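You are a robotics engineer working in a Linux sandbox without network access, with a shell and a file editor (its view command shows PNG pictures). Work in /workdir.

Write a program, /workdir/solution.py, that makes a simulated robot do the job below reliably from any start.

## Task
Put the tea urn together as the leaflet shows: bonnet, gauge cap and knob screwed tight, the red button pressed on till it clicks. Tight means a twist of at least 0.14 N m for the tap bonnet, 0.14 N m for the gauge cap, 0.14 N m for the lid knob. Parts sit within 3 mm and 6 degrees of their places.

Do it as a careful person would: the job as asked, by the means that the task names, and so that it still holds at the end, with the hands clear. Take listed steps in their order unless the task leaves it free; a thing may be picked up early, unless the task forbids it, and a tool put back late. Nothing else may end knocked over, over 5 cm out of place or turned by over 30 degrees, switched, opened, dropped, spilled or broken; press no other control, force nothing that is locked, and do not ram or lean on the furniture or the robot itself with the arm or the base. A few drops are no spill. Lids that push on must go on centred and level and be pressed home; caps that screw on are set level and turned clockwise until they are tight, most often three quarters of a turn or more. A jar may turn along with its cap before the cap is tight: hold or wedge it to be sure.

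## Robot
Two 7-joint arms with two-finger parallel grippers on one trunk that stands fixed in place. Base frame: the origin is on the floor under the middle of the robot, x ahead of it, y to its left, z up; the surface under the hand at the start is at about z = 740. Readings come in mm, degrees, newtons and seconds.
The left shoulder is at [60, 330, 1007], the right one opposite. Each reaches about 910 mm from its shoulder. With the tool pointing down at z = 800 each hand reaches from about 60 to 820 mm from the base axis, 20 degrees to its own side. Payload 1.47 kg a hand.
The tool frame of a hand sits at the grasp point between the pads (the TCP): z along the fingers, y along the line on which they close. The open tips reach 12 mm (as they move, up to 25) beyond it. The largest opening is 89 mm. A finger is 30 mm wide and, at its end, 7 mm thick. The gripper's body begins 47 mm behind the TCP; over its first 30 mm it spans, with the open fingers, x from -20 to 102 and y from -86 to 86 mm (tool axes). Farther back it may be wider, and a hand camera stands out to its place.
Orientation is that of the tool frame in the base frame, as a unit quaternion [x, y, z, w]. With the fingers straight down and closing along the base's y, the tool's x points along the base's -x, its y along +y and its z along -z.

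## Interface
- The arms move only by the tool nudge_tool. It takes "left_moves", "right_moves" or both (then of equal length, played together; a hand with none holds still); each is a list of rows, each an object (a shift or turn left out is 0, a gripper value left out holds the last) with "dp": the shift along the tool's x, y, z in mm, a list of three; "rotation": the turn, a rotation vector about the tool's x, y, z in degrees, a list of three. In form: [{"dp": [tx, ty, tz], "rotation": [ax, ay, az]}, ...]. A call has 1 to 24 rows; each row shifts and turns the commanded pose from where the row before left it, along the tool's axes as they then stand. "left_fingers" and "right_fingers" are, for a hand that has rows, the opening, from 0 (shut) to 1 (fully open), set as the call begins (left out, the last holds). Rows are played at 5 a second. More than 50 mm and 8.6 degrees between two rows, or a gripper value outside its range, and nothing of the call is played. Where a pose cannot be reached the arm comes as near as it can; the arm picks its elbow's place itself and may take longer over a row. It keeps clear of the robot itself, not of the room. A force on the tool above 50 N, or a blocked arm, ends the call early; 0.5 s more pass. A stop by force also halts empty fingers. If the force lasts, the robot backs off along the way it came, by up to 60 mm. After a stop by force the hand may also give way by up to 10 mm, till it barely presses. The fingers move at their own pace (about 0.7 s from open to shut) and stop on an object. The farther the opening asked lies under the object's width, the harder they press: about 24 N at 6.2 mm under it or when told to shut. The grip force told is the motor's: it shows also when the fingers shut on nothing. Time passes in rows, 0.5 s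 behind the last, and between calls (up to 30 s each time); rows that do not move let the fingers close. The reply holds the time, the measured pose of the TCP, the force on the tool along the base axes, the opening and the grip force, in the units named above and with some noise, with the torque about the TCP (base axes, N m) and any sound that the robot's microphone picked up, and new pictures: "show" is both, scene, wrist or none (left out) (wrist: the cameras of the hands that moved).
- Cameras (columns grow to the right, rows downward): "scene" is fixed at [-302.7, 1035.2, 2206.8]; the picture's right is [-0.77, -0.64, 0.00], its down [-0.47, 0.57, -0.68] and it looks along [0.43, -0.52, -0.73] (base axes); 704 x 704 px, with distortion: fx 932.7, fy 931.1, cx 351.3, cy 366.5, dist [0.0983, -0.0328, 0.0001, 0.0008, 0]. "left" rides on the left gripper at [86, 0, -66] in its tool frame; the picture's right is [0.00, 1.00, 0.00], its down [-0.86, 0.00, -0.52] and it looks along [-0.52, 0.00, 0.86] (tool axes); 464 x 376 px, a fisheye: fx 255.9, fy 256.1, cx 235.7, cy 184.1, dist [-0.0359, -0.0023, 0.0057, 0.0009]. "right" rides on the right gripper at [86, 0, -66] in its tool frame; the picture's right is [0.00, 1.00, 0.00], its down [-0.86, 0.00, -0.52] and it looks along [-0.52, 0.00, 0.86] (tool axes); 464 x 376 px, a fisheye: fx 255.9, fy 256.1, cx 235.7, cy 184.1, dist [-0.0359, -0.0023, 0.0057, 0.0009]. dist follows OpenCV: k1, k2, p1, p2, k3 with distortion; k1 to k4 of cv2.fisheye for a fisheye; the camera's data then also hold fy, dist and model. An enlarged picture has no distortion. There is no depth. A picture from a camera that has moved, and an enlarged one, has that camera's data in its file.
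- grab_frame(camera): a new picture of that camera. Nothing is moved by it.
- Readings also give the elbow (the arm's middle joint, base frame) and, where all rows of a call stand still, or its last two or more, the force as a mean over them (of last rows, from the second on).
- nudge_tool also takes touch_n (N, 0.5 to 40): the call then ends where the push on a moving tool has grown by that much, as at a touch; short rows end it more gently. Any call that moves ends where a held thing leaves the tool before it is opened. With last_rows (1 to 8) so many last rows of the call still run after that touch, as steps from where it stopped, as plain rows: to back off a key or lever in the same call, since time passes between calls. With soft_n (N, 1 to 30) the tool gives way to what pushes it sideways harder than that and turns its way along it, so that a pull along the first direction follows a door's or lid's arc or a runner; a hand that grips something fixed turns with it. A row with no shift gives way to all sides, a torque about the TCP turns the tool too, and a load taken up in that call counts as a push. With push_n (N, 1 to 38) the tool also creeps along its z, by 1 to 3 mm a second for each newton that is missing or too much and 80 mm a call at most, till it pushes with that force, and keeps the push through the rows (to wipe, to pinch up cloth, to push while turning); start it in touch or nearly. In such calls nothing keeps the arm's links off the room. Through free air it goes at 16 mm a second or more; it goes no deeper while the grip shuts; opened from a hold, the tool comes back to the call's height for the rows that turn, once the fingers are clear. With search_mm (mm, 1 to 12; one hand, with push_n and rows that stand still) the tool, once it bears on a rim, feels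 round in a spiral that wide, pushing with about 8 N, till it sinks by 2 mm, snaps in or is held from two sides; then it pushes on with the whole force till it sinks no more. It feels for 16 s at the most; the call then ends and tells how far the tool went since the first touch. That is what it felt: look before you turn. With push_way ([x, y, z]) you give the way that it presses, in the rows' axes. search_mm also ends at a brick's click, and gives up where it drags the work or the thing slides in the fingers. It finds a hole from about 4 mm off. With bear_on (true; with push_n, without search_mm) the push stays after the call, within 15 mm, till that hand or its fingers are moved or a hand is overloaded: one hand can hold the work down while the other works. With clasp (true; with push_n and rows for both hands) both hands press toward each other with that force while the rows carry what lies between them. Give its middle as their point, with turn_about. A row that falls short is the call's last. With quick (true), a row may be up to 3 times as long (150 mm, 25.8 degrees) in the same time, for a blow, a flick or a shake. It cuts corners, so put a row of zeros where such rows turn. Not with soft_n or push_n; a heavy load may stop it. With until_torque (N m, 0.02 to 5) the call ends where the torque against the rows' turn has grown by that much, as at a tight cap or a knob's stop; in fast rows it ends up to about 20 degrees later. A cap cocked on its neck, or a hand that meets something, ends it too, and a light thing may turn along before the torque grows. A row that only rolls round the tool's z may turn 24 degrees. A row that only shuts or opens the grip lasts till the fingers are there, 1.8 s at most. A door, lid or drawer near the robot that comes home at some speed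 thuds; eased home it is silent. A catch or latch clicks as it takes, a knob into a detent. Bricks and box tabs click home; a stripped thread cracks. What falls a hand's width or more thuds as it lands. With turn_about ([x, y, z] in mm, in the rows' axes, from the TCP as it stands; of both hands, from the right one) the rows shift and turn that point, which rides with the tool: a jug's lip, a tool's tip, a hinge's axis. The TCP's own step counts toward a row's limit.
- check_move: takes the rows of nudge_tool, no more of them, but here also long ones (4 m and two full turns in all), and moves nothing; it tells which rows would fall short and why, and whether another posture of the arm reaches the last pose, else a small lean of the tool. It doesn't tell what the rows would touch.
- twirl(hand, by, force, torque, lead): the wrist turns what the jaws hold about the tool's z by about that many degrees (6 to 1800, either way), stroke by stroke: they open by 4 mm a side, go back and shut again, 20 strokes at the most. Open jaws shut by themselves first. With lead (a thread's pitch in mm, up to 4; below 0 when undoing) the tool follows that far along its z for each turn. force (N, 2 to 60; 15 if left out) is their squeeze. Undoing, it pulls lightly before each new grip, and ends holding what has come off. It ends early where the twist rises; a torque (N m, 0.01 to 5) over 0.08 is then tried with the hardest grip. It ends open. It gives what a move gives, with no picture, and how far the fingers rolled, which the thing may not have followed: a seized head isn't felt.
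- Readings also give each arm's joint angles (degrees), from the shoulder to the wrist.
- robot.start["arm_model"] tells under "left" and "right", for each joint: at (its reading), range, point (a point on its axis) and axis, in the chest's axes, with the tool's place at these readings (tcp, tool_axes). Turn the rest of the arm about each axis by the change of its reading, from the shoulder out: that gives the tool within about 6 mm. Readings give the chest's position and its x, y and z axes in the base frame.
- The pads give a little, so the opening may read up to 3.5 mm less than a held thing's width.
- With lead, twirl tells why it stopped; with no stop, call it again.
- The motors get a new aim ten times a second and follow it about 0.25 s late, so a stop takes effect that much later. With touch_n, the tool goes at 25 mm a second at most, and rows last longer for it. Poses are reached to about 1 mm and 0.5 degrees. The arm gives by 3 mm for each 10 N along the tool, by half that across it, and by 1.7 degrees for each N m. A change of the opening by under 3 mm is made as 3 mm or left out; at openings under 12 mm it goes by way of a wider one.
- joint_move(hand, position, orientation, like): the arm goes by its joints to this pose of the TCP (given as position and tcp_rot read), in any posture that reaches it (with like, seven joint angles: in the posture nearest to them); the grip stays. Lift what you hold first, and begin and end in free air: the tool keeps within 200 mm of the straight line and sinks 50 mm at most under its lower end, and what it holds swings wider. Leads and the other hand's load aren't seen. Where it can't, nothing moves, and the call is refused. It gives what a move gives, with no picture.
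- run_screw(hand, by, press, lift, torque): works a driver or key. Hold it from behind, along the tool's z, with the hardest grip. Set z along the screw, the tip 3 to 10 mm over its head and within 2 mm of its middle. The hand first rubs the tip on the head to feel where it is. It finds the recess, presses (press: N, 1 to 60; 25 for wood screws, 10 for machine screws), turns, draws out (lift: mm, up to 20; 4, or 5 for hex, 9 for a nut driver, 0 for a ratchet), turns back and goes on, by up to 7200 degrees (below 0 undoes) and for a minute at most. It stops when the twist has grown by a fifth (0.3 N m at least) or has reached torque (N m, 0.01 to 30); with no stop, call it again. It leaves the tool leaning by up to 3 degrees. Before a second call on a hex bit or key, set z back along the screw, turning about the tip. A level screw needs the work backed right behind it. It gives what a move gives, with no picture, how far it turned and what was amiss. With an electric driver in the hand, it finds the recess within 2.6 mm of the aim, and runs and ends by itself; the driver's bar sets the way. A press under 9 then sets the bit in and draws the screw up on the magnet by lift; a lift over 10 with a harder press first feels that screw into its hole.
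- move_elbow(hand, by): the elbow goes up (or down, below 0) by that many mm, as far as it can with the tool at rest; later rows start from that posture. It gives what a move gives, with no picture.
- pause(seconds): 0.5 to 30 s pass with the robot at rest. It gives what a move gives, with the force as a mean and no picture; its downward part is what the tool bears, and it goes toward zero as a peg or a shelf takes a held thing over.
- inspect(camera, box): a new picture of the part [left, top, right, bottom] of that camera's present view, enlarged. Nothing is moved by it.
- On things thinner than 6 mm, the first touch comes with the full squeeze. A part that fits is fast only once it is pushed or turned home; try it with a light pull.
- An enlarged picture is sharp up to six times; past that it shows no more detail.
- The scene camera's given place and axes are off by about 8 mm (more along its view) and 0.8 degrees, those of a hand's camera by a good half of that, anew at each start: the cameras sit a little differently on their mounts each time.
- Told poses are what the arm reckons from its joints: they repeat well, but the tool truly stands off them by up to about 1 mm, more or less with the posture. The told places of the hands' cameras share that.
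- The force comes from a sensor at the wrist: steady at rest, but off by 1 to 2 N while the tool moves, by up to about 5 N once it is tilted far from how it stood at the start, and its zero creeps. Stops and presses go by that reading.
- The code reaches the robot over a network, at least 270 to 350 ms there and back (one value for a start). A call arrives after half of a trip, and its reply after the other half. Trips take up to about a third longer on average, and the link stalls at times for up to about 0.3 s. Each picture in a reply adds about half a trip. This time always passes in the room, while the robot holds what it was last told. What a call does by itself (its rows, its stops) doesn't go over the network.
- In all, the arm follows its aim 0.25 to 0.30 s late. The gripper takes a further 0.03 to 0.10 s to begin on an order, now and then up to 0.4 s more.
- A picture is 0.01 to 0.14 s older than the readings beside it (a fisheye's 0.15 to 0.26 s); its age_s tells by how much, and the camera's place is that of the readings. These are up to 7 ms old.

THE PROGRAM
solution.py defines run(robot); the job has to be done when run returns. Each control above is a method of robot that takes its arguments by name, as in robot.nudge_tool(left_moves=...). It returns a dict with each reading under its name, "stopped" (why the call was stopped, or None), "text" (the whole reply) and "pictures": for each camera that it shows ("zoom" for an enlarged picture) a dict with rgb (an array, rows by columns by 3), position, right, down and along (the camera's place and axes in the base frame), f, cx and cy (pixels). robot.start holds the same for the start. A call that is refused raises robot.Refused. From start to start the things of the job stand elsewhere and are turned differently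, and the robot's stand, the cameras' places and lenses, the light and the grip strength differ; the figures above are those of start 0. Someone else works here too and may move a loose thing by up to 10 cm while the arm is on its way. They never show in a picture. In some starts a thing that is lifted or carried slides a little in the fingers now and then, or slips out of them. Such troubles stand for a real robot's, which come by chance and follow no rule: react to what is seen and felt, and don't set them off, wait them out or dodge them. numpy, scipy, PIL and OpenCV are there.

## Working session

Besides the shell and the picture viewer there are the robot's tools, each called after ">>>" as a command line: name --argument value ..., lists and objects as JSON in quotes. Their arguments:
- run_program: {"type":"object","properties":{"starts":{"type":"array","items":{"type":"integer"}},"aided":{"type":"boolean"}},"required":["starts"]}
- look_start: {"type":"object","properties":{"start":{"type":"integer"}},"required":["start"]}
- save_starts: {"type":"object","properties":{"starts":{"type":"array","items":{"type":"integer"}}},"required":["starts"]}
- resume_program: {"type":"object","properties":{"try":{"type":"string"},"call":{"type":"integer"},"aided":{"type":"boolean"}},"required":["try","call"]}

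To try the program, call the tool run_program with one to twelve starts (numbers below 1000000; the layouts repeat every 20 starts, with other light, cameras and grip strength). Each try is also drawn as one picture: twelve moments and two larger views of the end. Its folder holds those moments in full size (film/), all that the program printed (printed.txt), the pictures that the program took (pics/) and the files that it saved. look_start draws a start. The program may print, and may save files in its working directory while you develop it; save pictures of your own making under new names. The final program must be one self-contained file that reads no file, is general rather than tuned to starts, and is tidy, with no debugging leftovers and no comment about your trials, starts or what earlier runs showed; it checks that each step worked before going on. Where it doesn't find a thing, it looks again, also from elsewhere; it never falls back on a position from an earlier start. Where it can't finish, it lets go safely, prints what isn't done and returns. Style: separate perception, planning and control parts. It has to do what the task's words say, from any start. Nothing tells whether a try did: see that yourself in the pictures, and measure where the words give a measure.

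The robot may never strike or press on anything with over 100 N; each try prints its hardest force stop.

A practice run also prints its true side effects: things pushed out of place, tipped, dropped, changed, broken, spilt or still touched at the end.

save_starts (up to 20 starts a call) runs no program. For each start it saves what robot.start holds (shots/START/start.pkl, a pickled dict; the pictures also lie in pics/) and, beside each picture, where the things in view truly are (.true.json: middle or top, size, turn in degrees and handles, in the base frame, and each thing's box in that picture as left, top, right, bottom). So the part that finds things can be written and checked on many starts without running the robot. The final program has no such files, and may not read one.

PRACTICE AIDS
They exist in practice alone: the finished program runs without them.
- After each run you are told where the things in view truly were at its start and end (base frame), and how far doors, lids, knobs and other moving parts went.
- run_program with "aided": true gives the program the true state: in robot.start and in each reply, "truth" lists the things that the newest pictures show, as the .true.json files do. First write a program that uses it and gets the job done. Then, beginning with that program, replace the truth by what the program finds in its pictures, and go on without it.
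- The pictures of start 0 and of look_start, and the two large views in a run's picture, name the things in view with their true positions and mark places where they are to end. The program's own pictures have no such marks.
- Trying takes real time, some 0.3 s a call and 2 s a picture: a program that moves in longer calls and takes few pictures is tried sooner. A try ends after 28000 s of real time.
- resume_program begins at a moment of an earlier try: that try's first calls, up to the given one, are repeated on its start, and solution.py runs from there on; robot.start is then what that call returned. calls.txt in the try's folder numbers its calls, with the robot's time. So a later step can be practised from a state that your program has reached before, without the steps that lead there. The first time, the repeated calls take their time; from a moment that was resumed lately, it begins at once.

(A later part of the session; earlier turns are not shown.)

>>> run_program --starts '[20,21,22,23,24,25,26,27,28,29,30,31]' --aided true

```text
start 20: the program ran to its end; ended at 1227 s after 553 calls; force stops 0; side effects: none; picture: runs/024_start20/film.png
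truly, at the start (base frame, mm): drip pan middle [683.0, 403.0, 750.0], turned 112.0 degrees; drip grid middle [343.0, 351.0, 753.0], turned -9.0 degrees; tap plunger middle [479.0, 464.0, 763.0], turned -73.0 degrees; tap spring middle [573.0, -245.0, 746.0], turned 177.0 degrees; gauge tube middle [694.0, -327.0, 822.0], turned -84.0 degrees; pump stem middle [431.0, 355.0, 801.0], turned -149.0 degrees; leaf basket middle [645.0, 268.0, 762.0], turned 28.0 degrees; white filter disc middle [344.0, 230.0, 756.0], turned 2.0 degrees; water spreader middle [485.0, 243.0, 748.0], turned -90.0 degrees; sealing ring middle [425.0, -421.0, 745.0], turned -96.0 degrees; urn lid middle [413.0, -193.0, 759.0], turned -15.0 degrees; tap bonnet middle [302.0, -5.0, 748.0], turned 59.0 degrees; red tap button middle [712.0, 115.0, 747.0], turned 52.0 degrees; gauge cap middle [747.0, -434.0, 754.0], turned -143.0 degrees; lid knob middle [603.0, -192.0, 751.0], turned -129.0 degrees; tea urn middle [510.0, 32.0, 868.0], turned -90.0 degrees
truly, at the end (base frame, mm): drip pan middle [683.0, 403.0, 750.0], turned 112.0 degrees; tap plunger middle [479.0, 464.0, 763.0], turned -73.0 degrees; tap spring middle [564.0, -298.0, 746.0], turned -83.0 degrees; gauge tube middle [663.0, -124.0, 746.0], turned 4.0 degrees; pump stem middle [493.0, 167.0, 803.0], turned -156.0 degrees; leaf basket middle [645.0, 268.0, 762.0], turned 28.0 degrees; white filter disc middle [344.0, 230.0, 756.0], turned 2.0 degrees; water spreader middle [485.0, 243.0, 748.0], turned -90.0 degrees; sealing ring middle [425.0, -421.0, 745.0], turned -96.0 degrees; urn lid middle [413.0, -193.0, 759.0], turned -15.0 degrees; tap bonnet middle [302.0, -5.0, 748.0], turned 59.0 degrees; red tap button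 middle [712.0, 115.0, 747.0], turned 52.0 degrees; gauge cap middle [699.0, -121.0, 754.0], turned 167.0 degrees; lid knob middle [603.0, -192.0, 751.0], turned -129.0 degrees; empty tier middle [485.0, -610.0, 765.0], turned -90.0 degrees
spring S t90 t0; stem t4; cap t180 (the right hand can't reach its) search (the right hand can't reach its); bonnet FAIL the right hand can't reach its; plunger FAIL the right hand can't reach its; knob FAIL the right hand can't reach its; grid FAIL the right hand can't reach its; button FAIL the right hand can't reach its; tube t91 t90 t90 t90 t90 t90 (the fingers didn't get down be)

start 21: the program ran to its end; ended at 1370 s after 599 calls; force stops 0; side effects: none; picture: runs/024_start21/film.png
truly, at the start (base frame, mm): drip pan middle [708.0, 409.0, 750.0], turned -175.0 degrees; drip grid middle [528.0, 411.0, 753.0], turned 29.0 degrees; tap plunger middle [419.0, 355.0, 763.0], turned -136.0 degrees; tap spring middle [695.0, -381.0, 746.0], turned 123.0 degrees; gauge tube middle [821.0, -487.0, 822.0], turned -72.0 degrees; pump stem middle [696.0, 209.0, 801.0], turned 16.0 degrees; leaf basket middle [578.0, 107.0, 762.0], turned 89.0 degrees; white filter disc middle [579.0, 292.0, 756.0], turned 165.0 degrees; water spreader middle [418.0, 168.0, 748.0], turned 88.0 degrees; sealing ring middle [461.0, -520.0, 745.0], turned 73.0 degrees; urn lid middle [504.0, -319.0, 759.0], turned -178.0 degrees; tap bonnet middle [629.0, -296.0, 748.0], turned 48.0 degrees; red tap button middle [362.0, -262.0, 747.0], turned 75.0 degrees; gauge cap middle [650.0, -536.0, 754.0], turned 151.0 degrees; lid knob middle [386.0, -201.0, 751.0], turned 89.0 degrees; tea urn middle [560.0, -68.0, 868.0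], turned -90.0 degrees
truly, at the end (base frame, mm): drip pan middle [708.0, 409.0, 750.0], turned -175.0 degrees; drip grid middle [528.0, 411.0, 753.0], turned 29.0 degrees; tap plunger middle [361.0, -78.0, 763.0], turned -40.0 degrees; tap spring middle [683.0, -409.0, 746.0], turned 28.0 degrees; gauge tube middle [821.0, -487.0, 822.0], turned -72.0 degrees; pump stem middle [696.0, 209.0, 801.0], turned 16.0 degrees; leaf basket middle [578.0, 107.0, 762.0], turned 89.0 degrees; white filter disc middle [579.0, 292.0, 756.0], turned 165.0 degrees; water spreader middle [418.0, 168.0, 748.0], turned 88.0 degrees; sealing ring middle [461.0, -520.0, 745.0], turned 73.0 degrees; urn lid middle [504.0, -319.0, 759.0], turned -178.0 degrees; tap bonnet middle [1029.0, -34.0, 757.0], turned -153.0 degrees; red tap button middle [362.0, -262.0, 747.0], turned 75.0 degrees; gauge cap middle [378.0, 6.0, 754.0], turned 113.0 degrees; lid knob middle [386.0, -201.0, 751.0], turned 89.0 degrees
spring S t0; cap t90 t0; plunger t97 t0; bonnet unseen FAIL the tap bonnet is not to be se

start 22: the program ran to its end; ended at 1251 s after 568 calls; force stops 1, the hardest at 50 N; side effects: none; picture: runs/024_start22/film.png
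truly, at the start (base frame, mm): drip pan middle [607.0, 538.0, 750.0], turned 130.0 degrees; drip grid middle [403.0, 474.0, 753.0], turned -46.0 degrees; tap plunger middle [397.0, 183.0, 763.0], turned -159.0 degrees; tap spring middle [641.0, -375.0, 746.0], turned -115.0 degrees; gauge tube middle [598.0, -318.0, 822.0], turned -91.0 degrees; pump stem middle [680.0, 417.0, 801.0], turned -99.0 degrees; leaf basket middle [641.0, 238.0, 762.0], turned -178.0 degrees; white filter disc middle [560.0, 405.0, 756.0], turned -48.0 degrees; water spreader middle [502.0, 247.0, 748.0], turned -78.0 degrees; sealing ring middle [431.0, -402.0, 745.0], turned -30.0 degrees; urn lid middle [514.0, -181.0, 759.0], turned -83.0 degrees; tap bonnet middle [382.0, -213.0, 748.0], turned -21.0 degrees; red tap button middle [322.0, -167.0, 747.0], turned 167.0 degrees; gauge cap middle [708.0, -461.0, 754.0], turned -164.0 degrees; lid knob middle [643.0, -116.0, 751.0], turned -158.0 degrees; tea urn middle [510.0, 32.0, 868.0], turned -90.0 degrees
truly, at the end (base frame, mm): drip pan middle [607.0, 538.0, 750.0], turned 130.0 degrees; drip grid middle [403.0, 474.0, 753.0], turned -46.0 degrees; tap spring middle [326.0, -177.0, 746.0], turned -82.0 degrees; gauge tube middle [598.0, -318.0, 822.0], turned -91.0 degrees; pump stem middle [705.0, 345.0, 755.0], turned 178.0 degrees; leaf basket middle [641.0, 238.0, 762.0], turned -178.0 degrees; white filter disc middle [560.0, 405.0, 756.0], turned -48.0 degrees; water spreader middle [502.0, 247.0, 748.0], turned -78.0 degrees; sealing ring middle [431.0, -402.0, 745.0], turned -30.0 degrees; urn lid middle [479.0, -131.0, 759.0], turned -83.0 degrees; tap bonnet middle [406.0, -259.0, 748.0], turned -24.0 degrees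; lid knob middle [643.0, -116.0, 751.0], turned -158.0 degrees; empty tier middle [485.0, -610.0, 765.0], turned -90.0 degrees
bonnet t0; plunger S t97 t0; cap t91 t90 t0; button t90 (the right hand was stopped: st) t90 t88 t179 (the left hand was stopped: sto); stem FAIL it slipped out of the fingers; spring t85 t0

start 23: the program ran to its end; ended at 1905 s after 765 calls; force stops 0; side effects: none; picture: runs/024_start23/film.png
truly, at the start (base frame, mm): drip pan middle [376.0, 411.0, 750.0], turned 70.0 degrees; drip grid middle [365.0, 41.0, 753.0], turned -93.0 degrees; tap plunger middle [467.0, 24.0, 763.0], turned 117.0 degrees; gauge tube middle [676.0, -486.0, 822.0], turned -102.0 degrees; pump stem middle [703.0, -201.0, 801.0], turned -23.0 degrees; leaf basket middle [613.0, 71.0, 762.0], turned -94.0 degrees; white filter disc middle [415.0, 253.0, 756.0], turned 86.0 degrees; water spreader middle [566.0, 247.0, 748.0], turned 71.0 degrees; sealing ring middle [449.0, -558.0, 745.0], turned -92.0 degrees; urn lid middle [475.0, -340.0, 759.0], turned -86.0 degrees; tap bonnet middle [352.0, -345.0, 748.0], turned 128.0 degrees; red tap button middle [630.0, -415.0, 747.0], turned 96.0 degrees; gauge cap middle [674.0, -333.0, 754.0], turned 124.0 degrees; lid knob middle [734.0, -609.0, 751.0], turned -111.0 degrees; tea urn middle [510.0, -118.0, 868.0], turned -90.0 degrees
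truly, at the end (base frame, mm): drip pan middle [491.0, -209.0, 762.0], turned -89.0 degrees; drip grid middle [365.0, 41.0, 753.0], turned -93.0 degrees; tap plunger middle [450.0, 18.0, 763.0], turned 134.0 degrees; gauge tube middle [676.0, -486.0, 822.0], turned -102.0 degrees; pump stem middle [361.0, 143.0, 801.0], turned -129.0 degrees; leaf basket middle [613.0, 71.0, 762.0], turned -94.0 degrees; white filter disc middle [415.0, 253.0, 756.0], turned 86.0 degrees; water spreader middle [566.0, 247.0, 748.0], turned 71.0 degrees; sealing ring middle [449.0, -558.0, 745.0], turned -92.0 degrees; urn lid middle [475.0, -340.0, 759.0], turned -86.0 degrees; tap bonnet middle [352.0, -345.0, 748.0], turned 128.0 degrees; red tap button middle [630.0, -415.0, 747.0], turned 96.0 degrees; gauge cap middle [674.0, -333.0, 754.0], turned 124.0 degrees; lid knob middle [513.0, -249.0, 751.0], turned -101.0 degrees; red tin lid middle [495.0, 689.0, 746.0], turned -90.0 degrees
spring t90 t96 t0; stem t101 t0; knob t0; plunger FAIL the tap plunger is not where i; pan unseen FAIL clock

start 24: the program ran to its end; ended at 1902 s after 912 calls; force stops 0; side effects: none; picture: runs/024_start24/film.png
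truly, at the start (base frame, mm): drip pan middle [535.0, 420.0, 750.0], turned -94.0 degrees; drip grid middle [535.0, 511.0, 753.0], turned -51.0 degrees; tap plunger middle [245.0, 148.0, 763.0], turned -160.0 degrees; tap spring middle [508.0, -418.0, 746.0], turned 137.0 degrees; gauge tube middle [564.0, -474.0, 822.0], turned -94.0 degrees; pump stem middle [606.0, 285.0, 801.0], turned 154.0 degrees; leaf basket middle [525.0, 175.0, 762.0], turned -90.0 degrees; white filter disc middle [390.0, 423.0, 756.0], turned 134.0 degrees; water spreader middle [337.0, 193.0, 748.0], turned -82.0 degrees; sealing ring middle [335.0, -485.0, 745.0], turned -96.0 degrees; urn lid middle [420.0, -282.0, 759.0], turned -93.0 degrees; tap bonnet middle [246.0, -288.0, 748.0], turned -18.0 degrees; red tap button middle [542.0, -295.0, 747.0], turned 149.0 degrees; gauge cap middle [667.0, -303.0, 754.0], turned -156.0 degrees; lid knob middle [591.0, -177.0, 751.0], turned -97.0 degrees; tea urn middle [410.0, -18.0, 868.0], turned -90.0 degrees
truly, at the end (base frame, mm): drip pan middle [535.0, 420.0, 750.0], turned -94.0 degrees; drip grid middle [535.0, 511.0, 753.0], turned -51.0 degrees; tap plunger middle [245.0, 148.0, 763.0], turned -160.0 degrees; tap spring middle [517.0, -369.0, 746.0], turned -19.0 degrees; gauge tube middle [564.0, -474.0, 822.0], turned -94.0 degrees; pump stem middle [606.0, 285.0, 801.0], turned 154.0 degrees; leaf basket middle [525.0, 175.0, 762.0], turned -90.0 degrees; white filter disc middle [390.0, 423.0, 756.0], turned 134.0 degrees; water spreader middle [337.0, 193.0, 748.0], turned -82.0 degrees; sealing ring middle [335.0, -485.0, 745.0], turned -96.0 degrees; urn lid middle [420.0, -282.0, 759.0], turned -93.0 degrees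; tap bonnet middle [350.0, -94.0, 752.0], turned 5.0 degrees; red tap button middle [462.0, 304.0, 747.0], turned 129.0 degrees; gauge cap middle [607.0, -215.0, 754.0], turned 154.0 degrees; lid knob middle [661.0, 0.0, 751.0], turned 136.0 degrees; empty tier middle [385.0, -660.0, 765.0], turned -90.0 degrees
spring S t0; knob t179 t90 t0; button t90 t0; cap t90 t0; bonnet unseen FAIL clock

start 25: the program ran to its end; ended at 1531 s after 673 calls; force stops 0; side effects: none; picture: runs/024_start25/film.png
truly, at the start (base frame, mm): drip pan middle [553.0, 449.0, 750.0], turned -17.0 degrees; drip grid middle [448.0, 489.0, 753.0], turned -117.0 degrees; tap plunger middle [602.0, 306.0, 763.0], turned 150.0 degrees; tap spring middle [241.0, -65.0, 746.0], turned 102.0 degrees; gauge tube middle [556.0, -339.0, 822.0], turned -117.0 degrees; pump stem middle [440.0, 375.0, 801.0], turned -138.0 degrees; leaf basket middle [533.0, 212.0, 762.0], turned -95.0 degrees; white filter disc middle [295.0, 397.0, 756.0], turned 35.0 degrees; water spreader middle [372.0, 218.0, 748.0], turned -85.0 degrees; sealing ring middle [293.0, -420.0, 745.0], turned 92.0 degrees; urn lid middle [352.0, -212.0, 759.0], turned -68.0 degrees; tap bonnet middle [722.0, -72.0, 748.0], turned 29.0 degrees; red tap button middle [607.0, 106.0, 747.0], turned -15.0 degrees; gauge cap middle [479.0, -371.0, 754.0], turned -128.0 degrees; lid knob middle [428.0, -429.0, 751.0], turned 5.0 degrees; tea urn middle [410.0, 32.0, 868.0], turned -90.0 degrees
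truly, at the end (base frame, mm): drip pan middle [553.0, 449.0, 750.0], turned -17.0 degrees; drip grid middle [448.0, 489.0, 753.0], turned -117.0 degrees; tap plunger middle [602.0, 306.0, 763.0], turned 150.0 degrees; gauge tube middle [460.0, -61.0, 933.0], turned 148.0 degrees; pump stem middle [448.0, 174.0, 801.0], turned -71.0 degrees; leaf basket middle [537.0, 213.0, 762.0], turned -95.0 degrees; white filter disc middle [295.0, 397.0, 756.0], turned 35.0 degrees; water spreader middle [372.0, 218.0, 748.0], turned -85.0 degrees; sealing ring middle [293.0, -420.0, 745.0], turned 92.0 degrees; urn lid middle [433.0, -248.0, 759.0], turned -67.0 degrees; red tap button middle [607.0, 106.0, 747.0], turned -15.0 degrees; gauge cap middle [479.0, -371.0, 754.0], turned -128.0 degrees; lid knob middle [478.0, -518.0, 777.0], turned 102.0 degrees; empty tier middle [385.0, -610.0, 765.0], turned -90.0 degrees; green chutney pot middle [483.0, -515.0, 753.0], turned -90.0 degrees; red pickle pot middle [557.0, -515.0, 753.0], turned -90.0 degrees
stem t0; knob unseen FAIL the lid knob is not to be seen; tube S t90 (the gauge tube meets something) t90 t90 fitted

start 26: the program ran to its end; ended at 1125 s after 502 calls; force stops 0; side effects: none; picture: runs/024_start26/film.png
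truly, at the start (base frame, mm): drip pan middle [561.0, 425.0, 750.0], turned 25.0 degrees; drip grid middle [448.0, 396.0, 753.0], turned -86.0 degrees; tap plunger middle [497.0, 225.0, 763.0], turned 141.0 degrees; tap spring middle [629.0, -70.0, 746.0], turned 115.0 degrees; gauge tube middle [718.0, -414.0, 822.0], turned -66.0 degrees; pump stem middle [590.0, 277.0, 801.0], turned -35.0 degrees; leaf basket middle [572.0, 119.0, 762.0], turned -88.0 degrees; white filter disc middle [352.0, 276.0, 756.0], turned -63.0 degrees; water spreader middle [421.0, 129.0, 748.0], turned -91.0 degrees; sealing ring middle [452.0, -497.0, 745.0], turned 90.0 degrees; urn lid middle [458.0, -306.0, 759.0], turned -79.0 degrees; tap bonnet middle [284.0, -169.0, 748.0], turned 143.0 degrees; red tap button middle [614.0, -373.0, 747.0], turned 162.0 degrees; gauge cap middle [325.0, -345.0, 754.0], turned 176.0 degrees; lid knob middle [630.0, -500.0, 751.0], turned 107.0 degrees; tea urn middle [460.0, -68.0, 868.0], turned -90.0 degrees
truly, at the end (base frame, mm): drip pan middle [561.0, 425.0, 750.0], turned 25.0 degrees; drip grid middle [448.0, 396.0, 753.0], turned -86.0 degrees; tap plunger middle [280.0, -241.0, 763.0], turned 9.0 degrees; tap spring middle [636.0, -15.0, 746.0], turned -167.0 degrees; gauge tube middle [510.0, -159.0, 933.0], turned -25.0 degrees; pump stem middle [590.0, 277.0, 801.0], turned -35.0 degrees; leaf basket middle [572.0, 119.0, 762.0], turned -88.0 degrees; white filter disc middle [352.0, 276.0, 756.0], turned -63.0 degrees; water spreader middle [421.0, 129.0, 748.0], turned -91.0 degrees; sealing ring middle [452.0, -497.0, 745.0], turned 90.0 degrees; urn lid middle [458.0, -306.0, 759.0], turned -79.0 degrees; tap bonnet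 middle [319.0, -227.0, 748.0], turned 141.0 degrees; red tap button middle [279.0, 117.0, 747.0], turned 160.0 degrees; gauge cap middle [628.0, -238.0, 754.0], turned -116.0 degrees; lid knob middle [609.0, -498.0, 751.0], turned -118.0 degrees; empty tier middle [435.0, -710.0, 765.0], turned -90.0 degrees
bonnet FAIL the tap bonnet is not where it; spring t0; tube t90 fitted; cap t179 t90 t0; button t86 t0; knob t0; plunger t98 t98 t0

start 27: the program ran to its end; ended at 1140 s after 502 calls; force stops 0; side effects: none; picture: runs/024_start27/film.png
truly, at the start (base frame, mm): drip pan middle [315.0, 408.0, 750.0], turned 162.0 degrees; drip grid middle [313.0, 253.0, 753.0], turned -5.0 degrees; tap plunger middle [228.0, 104.0, 763.0], turned -159.0 degrees; tap spring middle [201.0, -162.0, 746.0], turned 90.0 degrees; gauge tube middle [673.0, -446.0, 822.0], turned -84.0 degrees; pump stem middle [544.0, 324.0, 801.0], turned -176.0 degrees; leaf basket middle [671.0, -103.0, 762.0], turned -13.0 degrees; white filter disc middle [417.0, 321.0, 756.0], turned -90.0 degrees; water spreader middle [456.0, 132.0, 748.0], turned 23.0 degrees; sealing ring middle [325.0, -507.0, 745.0], turned 169.0 degrees; urn lid middle [340.0, -290.0, 759.0], turned -98.0 degrees; tap bonnet middle [286.0, 80.0, 748.0], turned 136.0 degrees; red tap button middle [588.0, -230.0, 747.0], turned -7.0 degrees; gauge cap middle [541.0, -209.0, 754.0], turned -114.0 degrees; lid knob middle [550.0, -321.0, 751.0], turned 72.0 degrees; tea urn middle [410.0, -68.0, 868.0], turned -90.0 degrees
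truly, at the end (base frame, mm): drip pan middle [315.0, 408.0, 750.0], turned 162.0 degrees; drip grid middle [313.0, 253.0, 753.0], turned -5.0 degrees; tap plunger middle [228.0, 104.0, 763.0], turned -159.0 degrees; tap spring middle [574.0, 102.0, 746.0], turned -55.0 degrees; gauge tube middle [460.0, -160.0, 933.0], turned 26.0 degrees; pump stem middle [544.0, 324.0, 801.0], turned -176.0 degrees; leaf basket middle [671.0, -103.0, 762.0], turned -13.0 degrees; white filter disc middle [417.0, 321.0, 756.0], turned -90.0 degrees; water spreader middle [456.0, 132.0, 748.0], turned 23.0 degrees; sealing ring middle [325.0, -507.0, 745.0], turned 169.0 degrees; urn lid middle [340.0, -290.0, 759.0], turned -98.0 degrees; tap bonnet middle [381.0, 256.0, 748.0], turned -72.0 degrees; red tap button middle [542.0, -224.0, 747.0], turned -153.0 degrees; gauge cap middle [528.0, -448.0, 754.0], turned 45.0 degrees; lid knob middle [391.0, -170.0, 751.0], turned -97.0 degrees; empty tier middle [385.0, -710.0, 765.0], turned -90.0 degrees
cap S t180 t90 t0; spring t89 t92 t0; button t84 t0; knob t0; tube t90 fitted; bonnet t0

start 28: the program ran to its end; ended at 1140 s after 475 calls; force stops 0; side effects: none; picture: runs/024_start28/film.png
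truly, at the start (base frame, mm): drip pan middle [614.0, 453.0, 750.0], turned 1.0 degrees; drip grid middle [412.0, 581.0, 753.0], turned -108.0 degrees; tap plunger middle [268.0, 227.0, 763.0], turned 1.0 degrees; tap spring middle [227.0, 35.0, 746.0], turned -55.0 degrees; gauge tube middle [564.0, -198.0, 822.0], turned -82.0 degrees; pump stem middle [607.0, 48.0, 801.0], turned -16.0 degrees; leaf basket middle [411.0, 263.0, 762.0], turned -84.0 degrees; white filter disc middle [325.0, 430.0, 756.0], turned -143.0 degrees; water spreader middle [504.0, 410.0, 748.0], turned 81.0 degrees; sealing ring middle [302.0, -369.0, 745.0], turned 5.0 degrees; urn lid middle [366.0, -139.0, 759.0], turned -85.0 degrees; tap bonnet middle [487.0, -114.0, 748.0], turned 93.0 degrees; red tap button middle [246.0, -147.0, 747.0], turned 138.0 degrees; gauge cap middle [632.0, -356.0, 754.0], turned -77.0 degrees; lid knob middle [508.0, -341.0, 751.0], turned -108.0 degrees; tea urn middle [410.0, 82.0, 868.0], turned -90.0 degrees
truly, at the end (base frame, mm): drip pan middle [614.0, 453.0, 750.0], turned 1.0 degrees; drip grid middle [412.0, 581.0, 753.0], turned -108.0 degrees; tap plunger middle [544.0, -83.0, 763.0], turned -179.0 degrees; tap spring middle [336.0, -8.0, 746.0], turned 123.0 degrees; gauge tube middle [460.0, -10.0, 933.0], turned 144.0 degrees; pump stem middle [607.0, 48.0, 801.0], turned -16.0 degrees; leaf basket middle [411.0, 263.0, 762.0], turned -84.0 degrees; white filter disc middle [325.0, 430.0, 756.0], turned -143.0 degrees; water spreader middle [504.0, 410.0, 748.0], turned 81.0 degrees; sealing ring middle [301.0, -370.0, 745.0], turned 5.0 degrees; urn lid middle [366.0, -139.0, 759.0], turned -85.0 degrees; tap bonnet middle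 [475.0, -166.0, 748.0], turned 94.0 degrees; red tap button middle [457.0, -320.0, 747.0], turned 63.0 degrees; gauge cap middle [654.0, -83.0, 754.0], turned 94.0 degrees; lid knob middle [362.0, 1.0, 754.0], turned -85.0 degrees; empty tier middle [385.0, -560.0, 765.0], turned -90.0 degrees
knob t11; bonnet FAIL the tap bonnet is not where it; cap t90 t0; spring t0; plunger t97 t97 t0; tube t90 t90 fitted; button t178 t0

start 29: the program ran to its end; ended at 1210 s after 522 calls; force stops 1, the hardest at 50 N; side effects: none; picture: runs/024_start29/film.png
truly, at the start (base frame, mm): drip pan middle [566.0, 450.0, 750.0], turned -86.0 degrees; drip grid middle [256.0, 266.0, 753.0], turned 160.0 degrees; tap plunger middle [275.0, 176.0, 763.0], turned -60.0 degrees; tap spring middle [518.0, -217.0, 746.0], turned 147.0 degrees; gauge tube middle [581.0, -417.0, 822.0], turned -98.0 degrees; pump stem middle [369.0, 497.0, 801.0], turned -99.0 degrees; leaf basket middle [589.0, 234.0, 762.0], turned -94.0 degrees; white filter disc middle [437.0, 345.0, 756.0], turned 154.0 degrees; water spreader middle [399.0, 176.0, 748.0], turned -94.0 degrees; sealing ring middle [339.0, -479.0, 745.0], turned -10.0 degrees; urn lid middle [365.0, -243.0, 759.0], turned -62.0 degrees; tap bonnet middle [236.0, 117.0, 748.0], turned 74.0 degrees; red tap button middle [643.0, -32.0, 747.0], turned 64.0 degrees; gauge cap middle [630.0, -495.0, 754.0], turned 140.0 degrees; lid knob middle [697.0, -222.0, 751.0], turned -154.0 degrees; tea urn middle [410.0, -18.0, 868.0], turned -90.0 degrees
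truly, at the end (base frame, mm): drip pan middle [566.0, 450.0, 750.0], turned -86.0 degrees; drip grid middle [248.0, 327.0, 753.0], turned 54.0 degrees; tap plunger middle [620.0, -142.0, 763.0], turned -80.0 degrees; tap spring middle [545.0, -219.0, 746.0], turned 68.0 degrees; gauge tube middle [693.0, -332.0, 746.0], turned -94.0 degrees; pump stem middle [369.0, 497.0, 801.0], turned -99.0 degrees; leaf basket middle [589.0, 234.0, 762.0], turned -94.0 degrees; white filter disc middle [437.0, 345.0, 756.0], turned 154.0 degrees; water spreader middle [399.0, 176.0, 748.0], turned -94.0 degrees; sealing ring middle [339.0, -479.0, 745.0], turned -10.0 degrees; urn lid middle [365.0, -243.0, 759.0], turned -62.0 degrees; tap bonnet middle [236.0, 117.0, 748.0], turned 74.0 degrees; red tap button middle [385.0, -159.0, 751.0], turned -100.0 degrees; gauge cap middle [630.0, -495.0, 754.0], turned 140.0 degrees; lid knob middle [697.0, -223.0, 751.0], turned -153.0 degrees; empty tier middle [385.0, -660.0, 765.0], turned -90.0 degrees
tube S t90 (the right hand can't reach its) t90 (the fingers don't hold the gau); knob FAIL the right hand can't reach its; plunger t93 t97 t97 t0; spring t88 t91 t0; button FAIL the right hand was stopped: st; grid t0

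start 30: the program ran to its end; ended at 1420 s after 645 calls; force stops 0; side effects: none; picture: runs/024_start30/film.png
truly, at the start (base frame, mm): drip pan middle [532.0, 567.0, 750.0], turned 132.0 degrees; drip grid middle [389.0, 539.0, 753.0], turned 89.0 degrees; tap plunger middle [359.0, 458.0, 763.0], turned -97.0 degrees; tap spring middle [636.0, 74.0, 746.0], turned 123.0 degrees; gauge tube middle [648.0, -274.0, 822.0], turned -95.0 degrees; pump stem middle [612.0, 426.0, 801.0], turned -84.0 degrees; leaf basket middle [573.0, 284.0, 762.0], turned 7.0 degrees; white filter disc middle [265.0, 358.0, 756.0], turned 156.0 degrees; water spreader middle [410.0, 314.0, 748.0], turned -89.0 degrees; sealing ring middle [345.0, -372.0, 745.0], turned -88.0 degrees; urn lid middle [377.0, -142.0, 759.0], turned -80.0 degrees; tap bonnet middle [232.0, 113.0, 748.0], turned 138.0 degrees; red tap button middle [514.0, -271.0, 747.0], turned -27.0 degrees; gauge cap middle [670.0, -143.0, 754.0], turned 170.0 degrees; lid knob middle [703.0, -347.0, 751.0], turned -149.0 degrees; tea urn middle [410.0, 82.0, 868.0], turned -90.0 degrees
truly, at the end (base frame, mm): drip pan middle [489.0, 436.0, 750.0], turned -159.0 degrees; drip grid middle [389.0, 539.0, 753.0], turned 89.0 degrees; tap plunger middle [359.0, 458.0, 763.0], turned -97.0 degrees; pump stem middle [612.0, 426.0, 801.0], turned -84.0 degrees; leaf basket middle [573.0, 284.0, 762.0], turned 7.0 degrees; white filter disc middle [265.0, 358.0, 756.0], turned 156.0 degrees; water spreader middle [410.0, 314.0, 748.0], turned -89.0 degrees; sealing ring middle [345.0, -372.0, 745.0], turned -88.0 degrees; urn lid middle [377.0, -142.0, 759.0], turned -80.0 degrees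; tap bonnet middle [233.0, 114.0, 748.0], turned 138.0 degrees; red tap button middle [514.0, -271.0, 747.0], turned -27.0 degrees; gauge cap middle [650.0, -6.0, 754.0], turned -105.0 degrees; empty tier middle [385.0, -560.0, 765.0], turned -90.0 degrees; green chutney pot middle [483.0, -465.0, 753.0], turned -90.0 degrees; chapati tier middle [390.0, -725.0, 765.0], turned -90.0 degrees; curry tier middle [540.0, -585.0, 765.0], turned -90.0 degrees
knob t0; tube t90 t90 fitted; bonnet FAIL nowhere; spring t86 t0; pan t0; cap t180 (the fingers don't hold the gau) search t180 t90 t0

start 31: the program ran to its end; ended at 1081 s after 481 calls; force stops 1, the hardest at 50 N; side effects: none; picture: runs/024_start31/film.png
truly, at the start (base frame, mm): drip pan middle [650.0, 348.0, 750.0], turned 56.0 degrees; drip grid middle [495.0, 234.0, 753.0], turned -164.0 degrees; tap plunger middle [638.0, -132.0, 763.0], turned -17.0 degrees; tap spring middle [524.0, -494.0, 746.0], turned 39.0 degrees; gauge tube middle [608.0, -481.0, 822.0], turned -91.0 degrees; pump stem middle [507.0, 413.0, 801.0], turned 178.0 degrees; leaf basket middle [633.0, 186.0, 762.0], turned -163.0 degrees; white filter disc middle [323.0, 307.0, 756.0], turned 176.0 degrees; water spreader middle [458.0, 119.0, 748.0], turned -90.0 degrees; sealing ring middle [378.0, -516.0, 745.0], turned 45.0 degrees; urn lid middle [481.0, -279.0, 759.0], turned -95.0 degrees; tap bonnet middle [359.0, -239.0, 748.0], turned -173.0 degrees; red tap button middle [662.0, -328.0, 747.0], turned 44.0 degrees; gauge cap middle [655.0, -219.0, 754.0], turned 87.0 degrees; lid knob middle [741.0, -403.0, 751.0], turned -42.0 degrees; tea urn middle [460.0, -68.0, 868.0], turned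 -90.0 degrees
truly, at the end (base frame, mm): drip pan middle [650.0, 348.0, 750.0], turned 56.0 degrees; drip grid middle [495.0, 234.0, 753.0], turned -164.0 degrees; tap plunger middle [592.0, -199.0, 763.0], turned -68.0 degrees; tap spring middle [443.0, 57.0, 747.0], turned -140.0 degrees; gauge tube middle [510.0, -160.0, 933.0], turned 6.0 degrees; pump stem middle [507.0, 413.0, 801.0], turned 178.0 degrees; leaf basket middle [633.0, 186.0, 762.0], turned -163.0 degrees; white filter disc middle [323.0, 307.0, 756.0], turned 176.0 degrees; water spreader middle [458.0, 119.0, 748.0], turned -90.0 degrees; sealing ring middle [378.0, -516.0, 745.0], turned 45.0 degrees; urn lid middle [481.0, -279.0, 759.0], turned -95.0 degrees; tap bonnet middle [281.0, 141.0, 748.0], turned -45.0 degrees; red tap button middle [662.0, -328.0, 747.0], turned 44.0 degrees; gauge cap middle [382.0, 466.0, 754.0], turned 62.0 degrees; lid knob middle [741.0, -403.0, 751.0], turned -42.0 degrees; empty tier middle [435.0, -710.0, 765.0], turned -90.0 degrees
spring S t86 (no hand can take the tap sprin); bonnet t180 t90 t0; plunger FAIL the right hand was stopped: st; cap t180 t90 t0; tube t95 t90 fitted
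```

```bash
cd /workdir
cat tools/lg.sh; grep -n -E "TROUBLE|RESULT|DROPPED|carried|^plan|refused" runs/024_start20/log.txt | cut -c1-230 | head -50
```

```text
#!/bin/bash
# lg.sh run [from to]: short log
d=$(ls -d /workdir/runs/$1* | head -1)
if [ -z "$2" ]; then grep -vE '^#[0-9]+ [0-9]+s .*[0-9] *$|^#[0-9]+ (inspect|grab)|^   cam' $d/log.txt | cut -c1-210 | tr -s ' '
else awk -v a=$2 -v b=$3 '/^#[0-9]+/{n=substr($1,2)+0} n>=a&&n<=b' $d/log.txt | cut -c1-230 | tr -s ' '; fi
93:plan tap spring right pitch 10 -> 10 yaw -135 -> -25 risk 3 cost 12 tilt 0 final
106:   carried ['60', '113', '232', '188', '197', '119', '11'] None [-12.03   0.08  11.8    0.34   0.4    1.33  -2.41]
111:DROPPED tap spring h 35 [485.0, -56.0, 747.0] tilt 90 age 0 urn [ -74.33 -106.19    7.  ]
178:plan tap spring right pitch 55 -> 8 yaw -145 -> -150 risk 14 cost 36 tilt 90 ('to', array([ 562.42, -298.6 ,  742.47]), 27)
190:   carried ['199', '275', '275', '213', '138', '64', '60'] None [-10.2    0.48  11.3   -0.03  -5.63   0.1    3.99]
222:RESULT tap spring S t90 t0
224:plan pump stem left pitch 0 -> 0 yaw -180 -> 160 risk 2 cost 4 tilt 0 final
238:   carried ['60', '60', '60', '60', '60'] None [ 12.79   0.39 -14.    -0.15   2.78   1.59  -2.35]
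243:DROPPED pump stem h 35 [412.0, 329.0, 801.0] tilt 0 age 0 urn [-147.73  278.73   61.  ]
266:plan pump stem left pitch 0 -> 0 yaw -180 -> 160 risk 2 cost 4 tilt 0 final
279:   carried ['60', '60', '60', '60', '70'] None [ 5.35 -0.21 -5.2   0.16 -0.27 -0.38  0.2 ]
284:DROPPED pump stem h 70 [493.0, 167.0, 803.0] tilt 4 age 0 urn [-66.56 116.82  63.  ]
308:RESULT pump stem t4
310:plan gauge cap right pitch 0 -> 0 yaw 165 -> -160 risk 2 cost 5 tilt 0 final
331:   carried ['46', '99', '37'] None [-42.2   11.11  47.3   14.   -87.49 -29.85  66.14]
336:DROPPED gauge cap h 35 [640.0, -423.0, 754.0] tilt 180 age 0 urn [  81.06 -473.03   14.  ]
360:plan gauge cap right pitch 55 -> 35 yaw -179 -> 60 risk 3 cost 22 tilt 180 ('to', array([ 673.05, -132.04,  755.63]), 90)
371:   carried ['60', '60', '70', '139', '197', '195', '82', '61'] None [ -29.83   33.49   54.2   -44.46   96.75  -75.44 -127.6 ]
385:TROUBLE gauge cap the right hand can't reach its pose
393:TROUBLE gauge cap the right hand can't reach its pose
394:RESULT gauge cap t180 (the right hand can't reach its) search (the right hand can't reach its)
396:plan tap bonnet right pitch 10 -> 10 yaw -120 -> -10 risk 2 cost 15 tilt 0 final
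418:RESULT tap bonnet FAIL the right hand can't reach its
420:plan tap plunger left pitch 10 -> 10 yaw -165 -> 25 risk 2 cost 11 tilt 0 final
448:RESULT tap plunger FAIL the right hand can't reach its
450:plan lid knob right pitch 0 -> 0 yaw -165 -> -140 risk 2 cost 7 tilt 0 final
472:RESULT lid knob FAIL the right hand can't reach its
474:plan drip grid left pitch 28 -> 28 yaw -96 -> -0 risk 5 cost 24 tilt 0 final
502:RESULT drip grid FAIL the right hand can't reach its
504:plan red tap button left pitch 10 -> 10 yaw -105 -> 10 risk 8 cost 16 tilt 0 final
532:RESULT red tap button FAIL the right hand can't reach its
534:plan gauge tube right pitch 12 -> 12 yaw 126 -> 80 risk 4 cost 12 tilt 0 final
550:   carried ['60', '60', '60', '35'] None [  9.67   0.86 -17.4    0.31  12.15  -0.4   -5.59]
555:DROPPED gauge tube h 35 [728.0, -354.0, 746.0] tilt 90 age 0 urn [ 168.99 -403.93    6.  ]
620:plan gauge tube right pitch 0 -> 0 yaw -112 -> -82 risk 3 cost 12 tilt 91 ('to', array([669.21, -43.26, 747.19]), 91)
632:   carried ['60', '60', '60', '60', '60', '60', '60'] None [-6.04  0.44  8.4  -0.21 -6.73  0.2   3.93]
714:plan gauge tube right pitch 0 -> 0 yaw 102 -> 102 risk 4 cost 9 tilt 90 ('to', array([663.26, -44.33, 745.9 ]), 90)
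723:   carried ['60', '60', '60'] None [ 0.94 -0.15 -1.4   0.31  1.24 -0.17 -0.65]
807:plan gauge tube right pitch 0 -> 0 yaw -93 -> -93 risk 4 cost 10 tilt 90 ('to', array([683.54, -42.58, 746.97]), 90)
816:   carried ['60', '60', '60'] None [-1.68  0.17  2.3  -0.13 -1.96  0.    0.97]
894:plan gauge tube right pitch 0 -> 0 yaw -90 -> -90 risk 5 cost 11 tilt 90 ('to', array([680.32, -42.5 , 746.83]), 90)
903:   carried ['60', '60', '60'] None [-1.13  0.04  1.6   0.04 -1.31 -0.14  0.67]
980:plan gauge tube right pitch 0 -> 0 yaw -90 -> -90 risk 4 cost 10 tilt 90 ('to', array([680.54, -42.5 , 746.33]), 90)
989:   carried ['60', '60', '60'] None [-0.84  0.11  1.2  -0.23 -0.94  0.1   0.36]
1041:plan gauge tube right pitch 0 -> 0 yaw -86 -> 94 risk 3 cost 9 tilt 90 ('to', array([674.61, -42.69, 745.71]), 90)
1049:TROUBLE gauge tube the fingers didn't get down beside the gauge tube
1050:RESULT gauge tube t91 t90 t90 t90 t90 t90 (the fingers didn't get down be)
```

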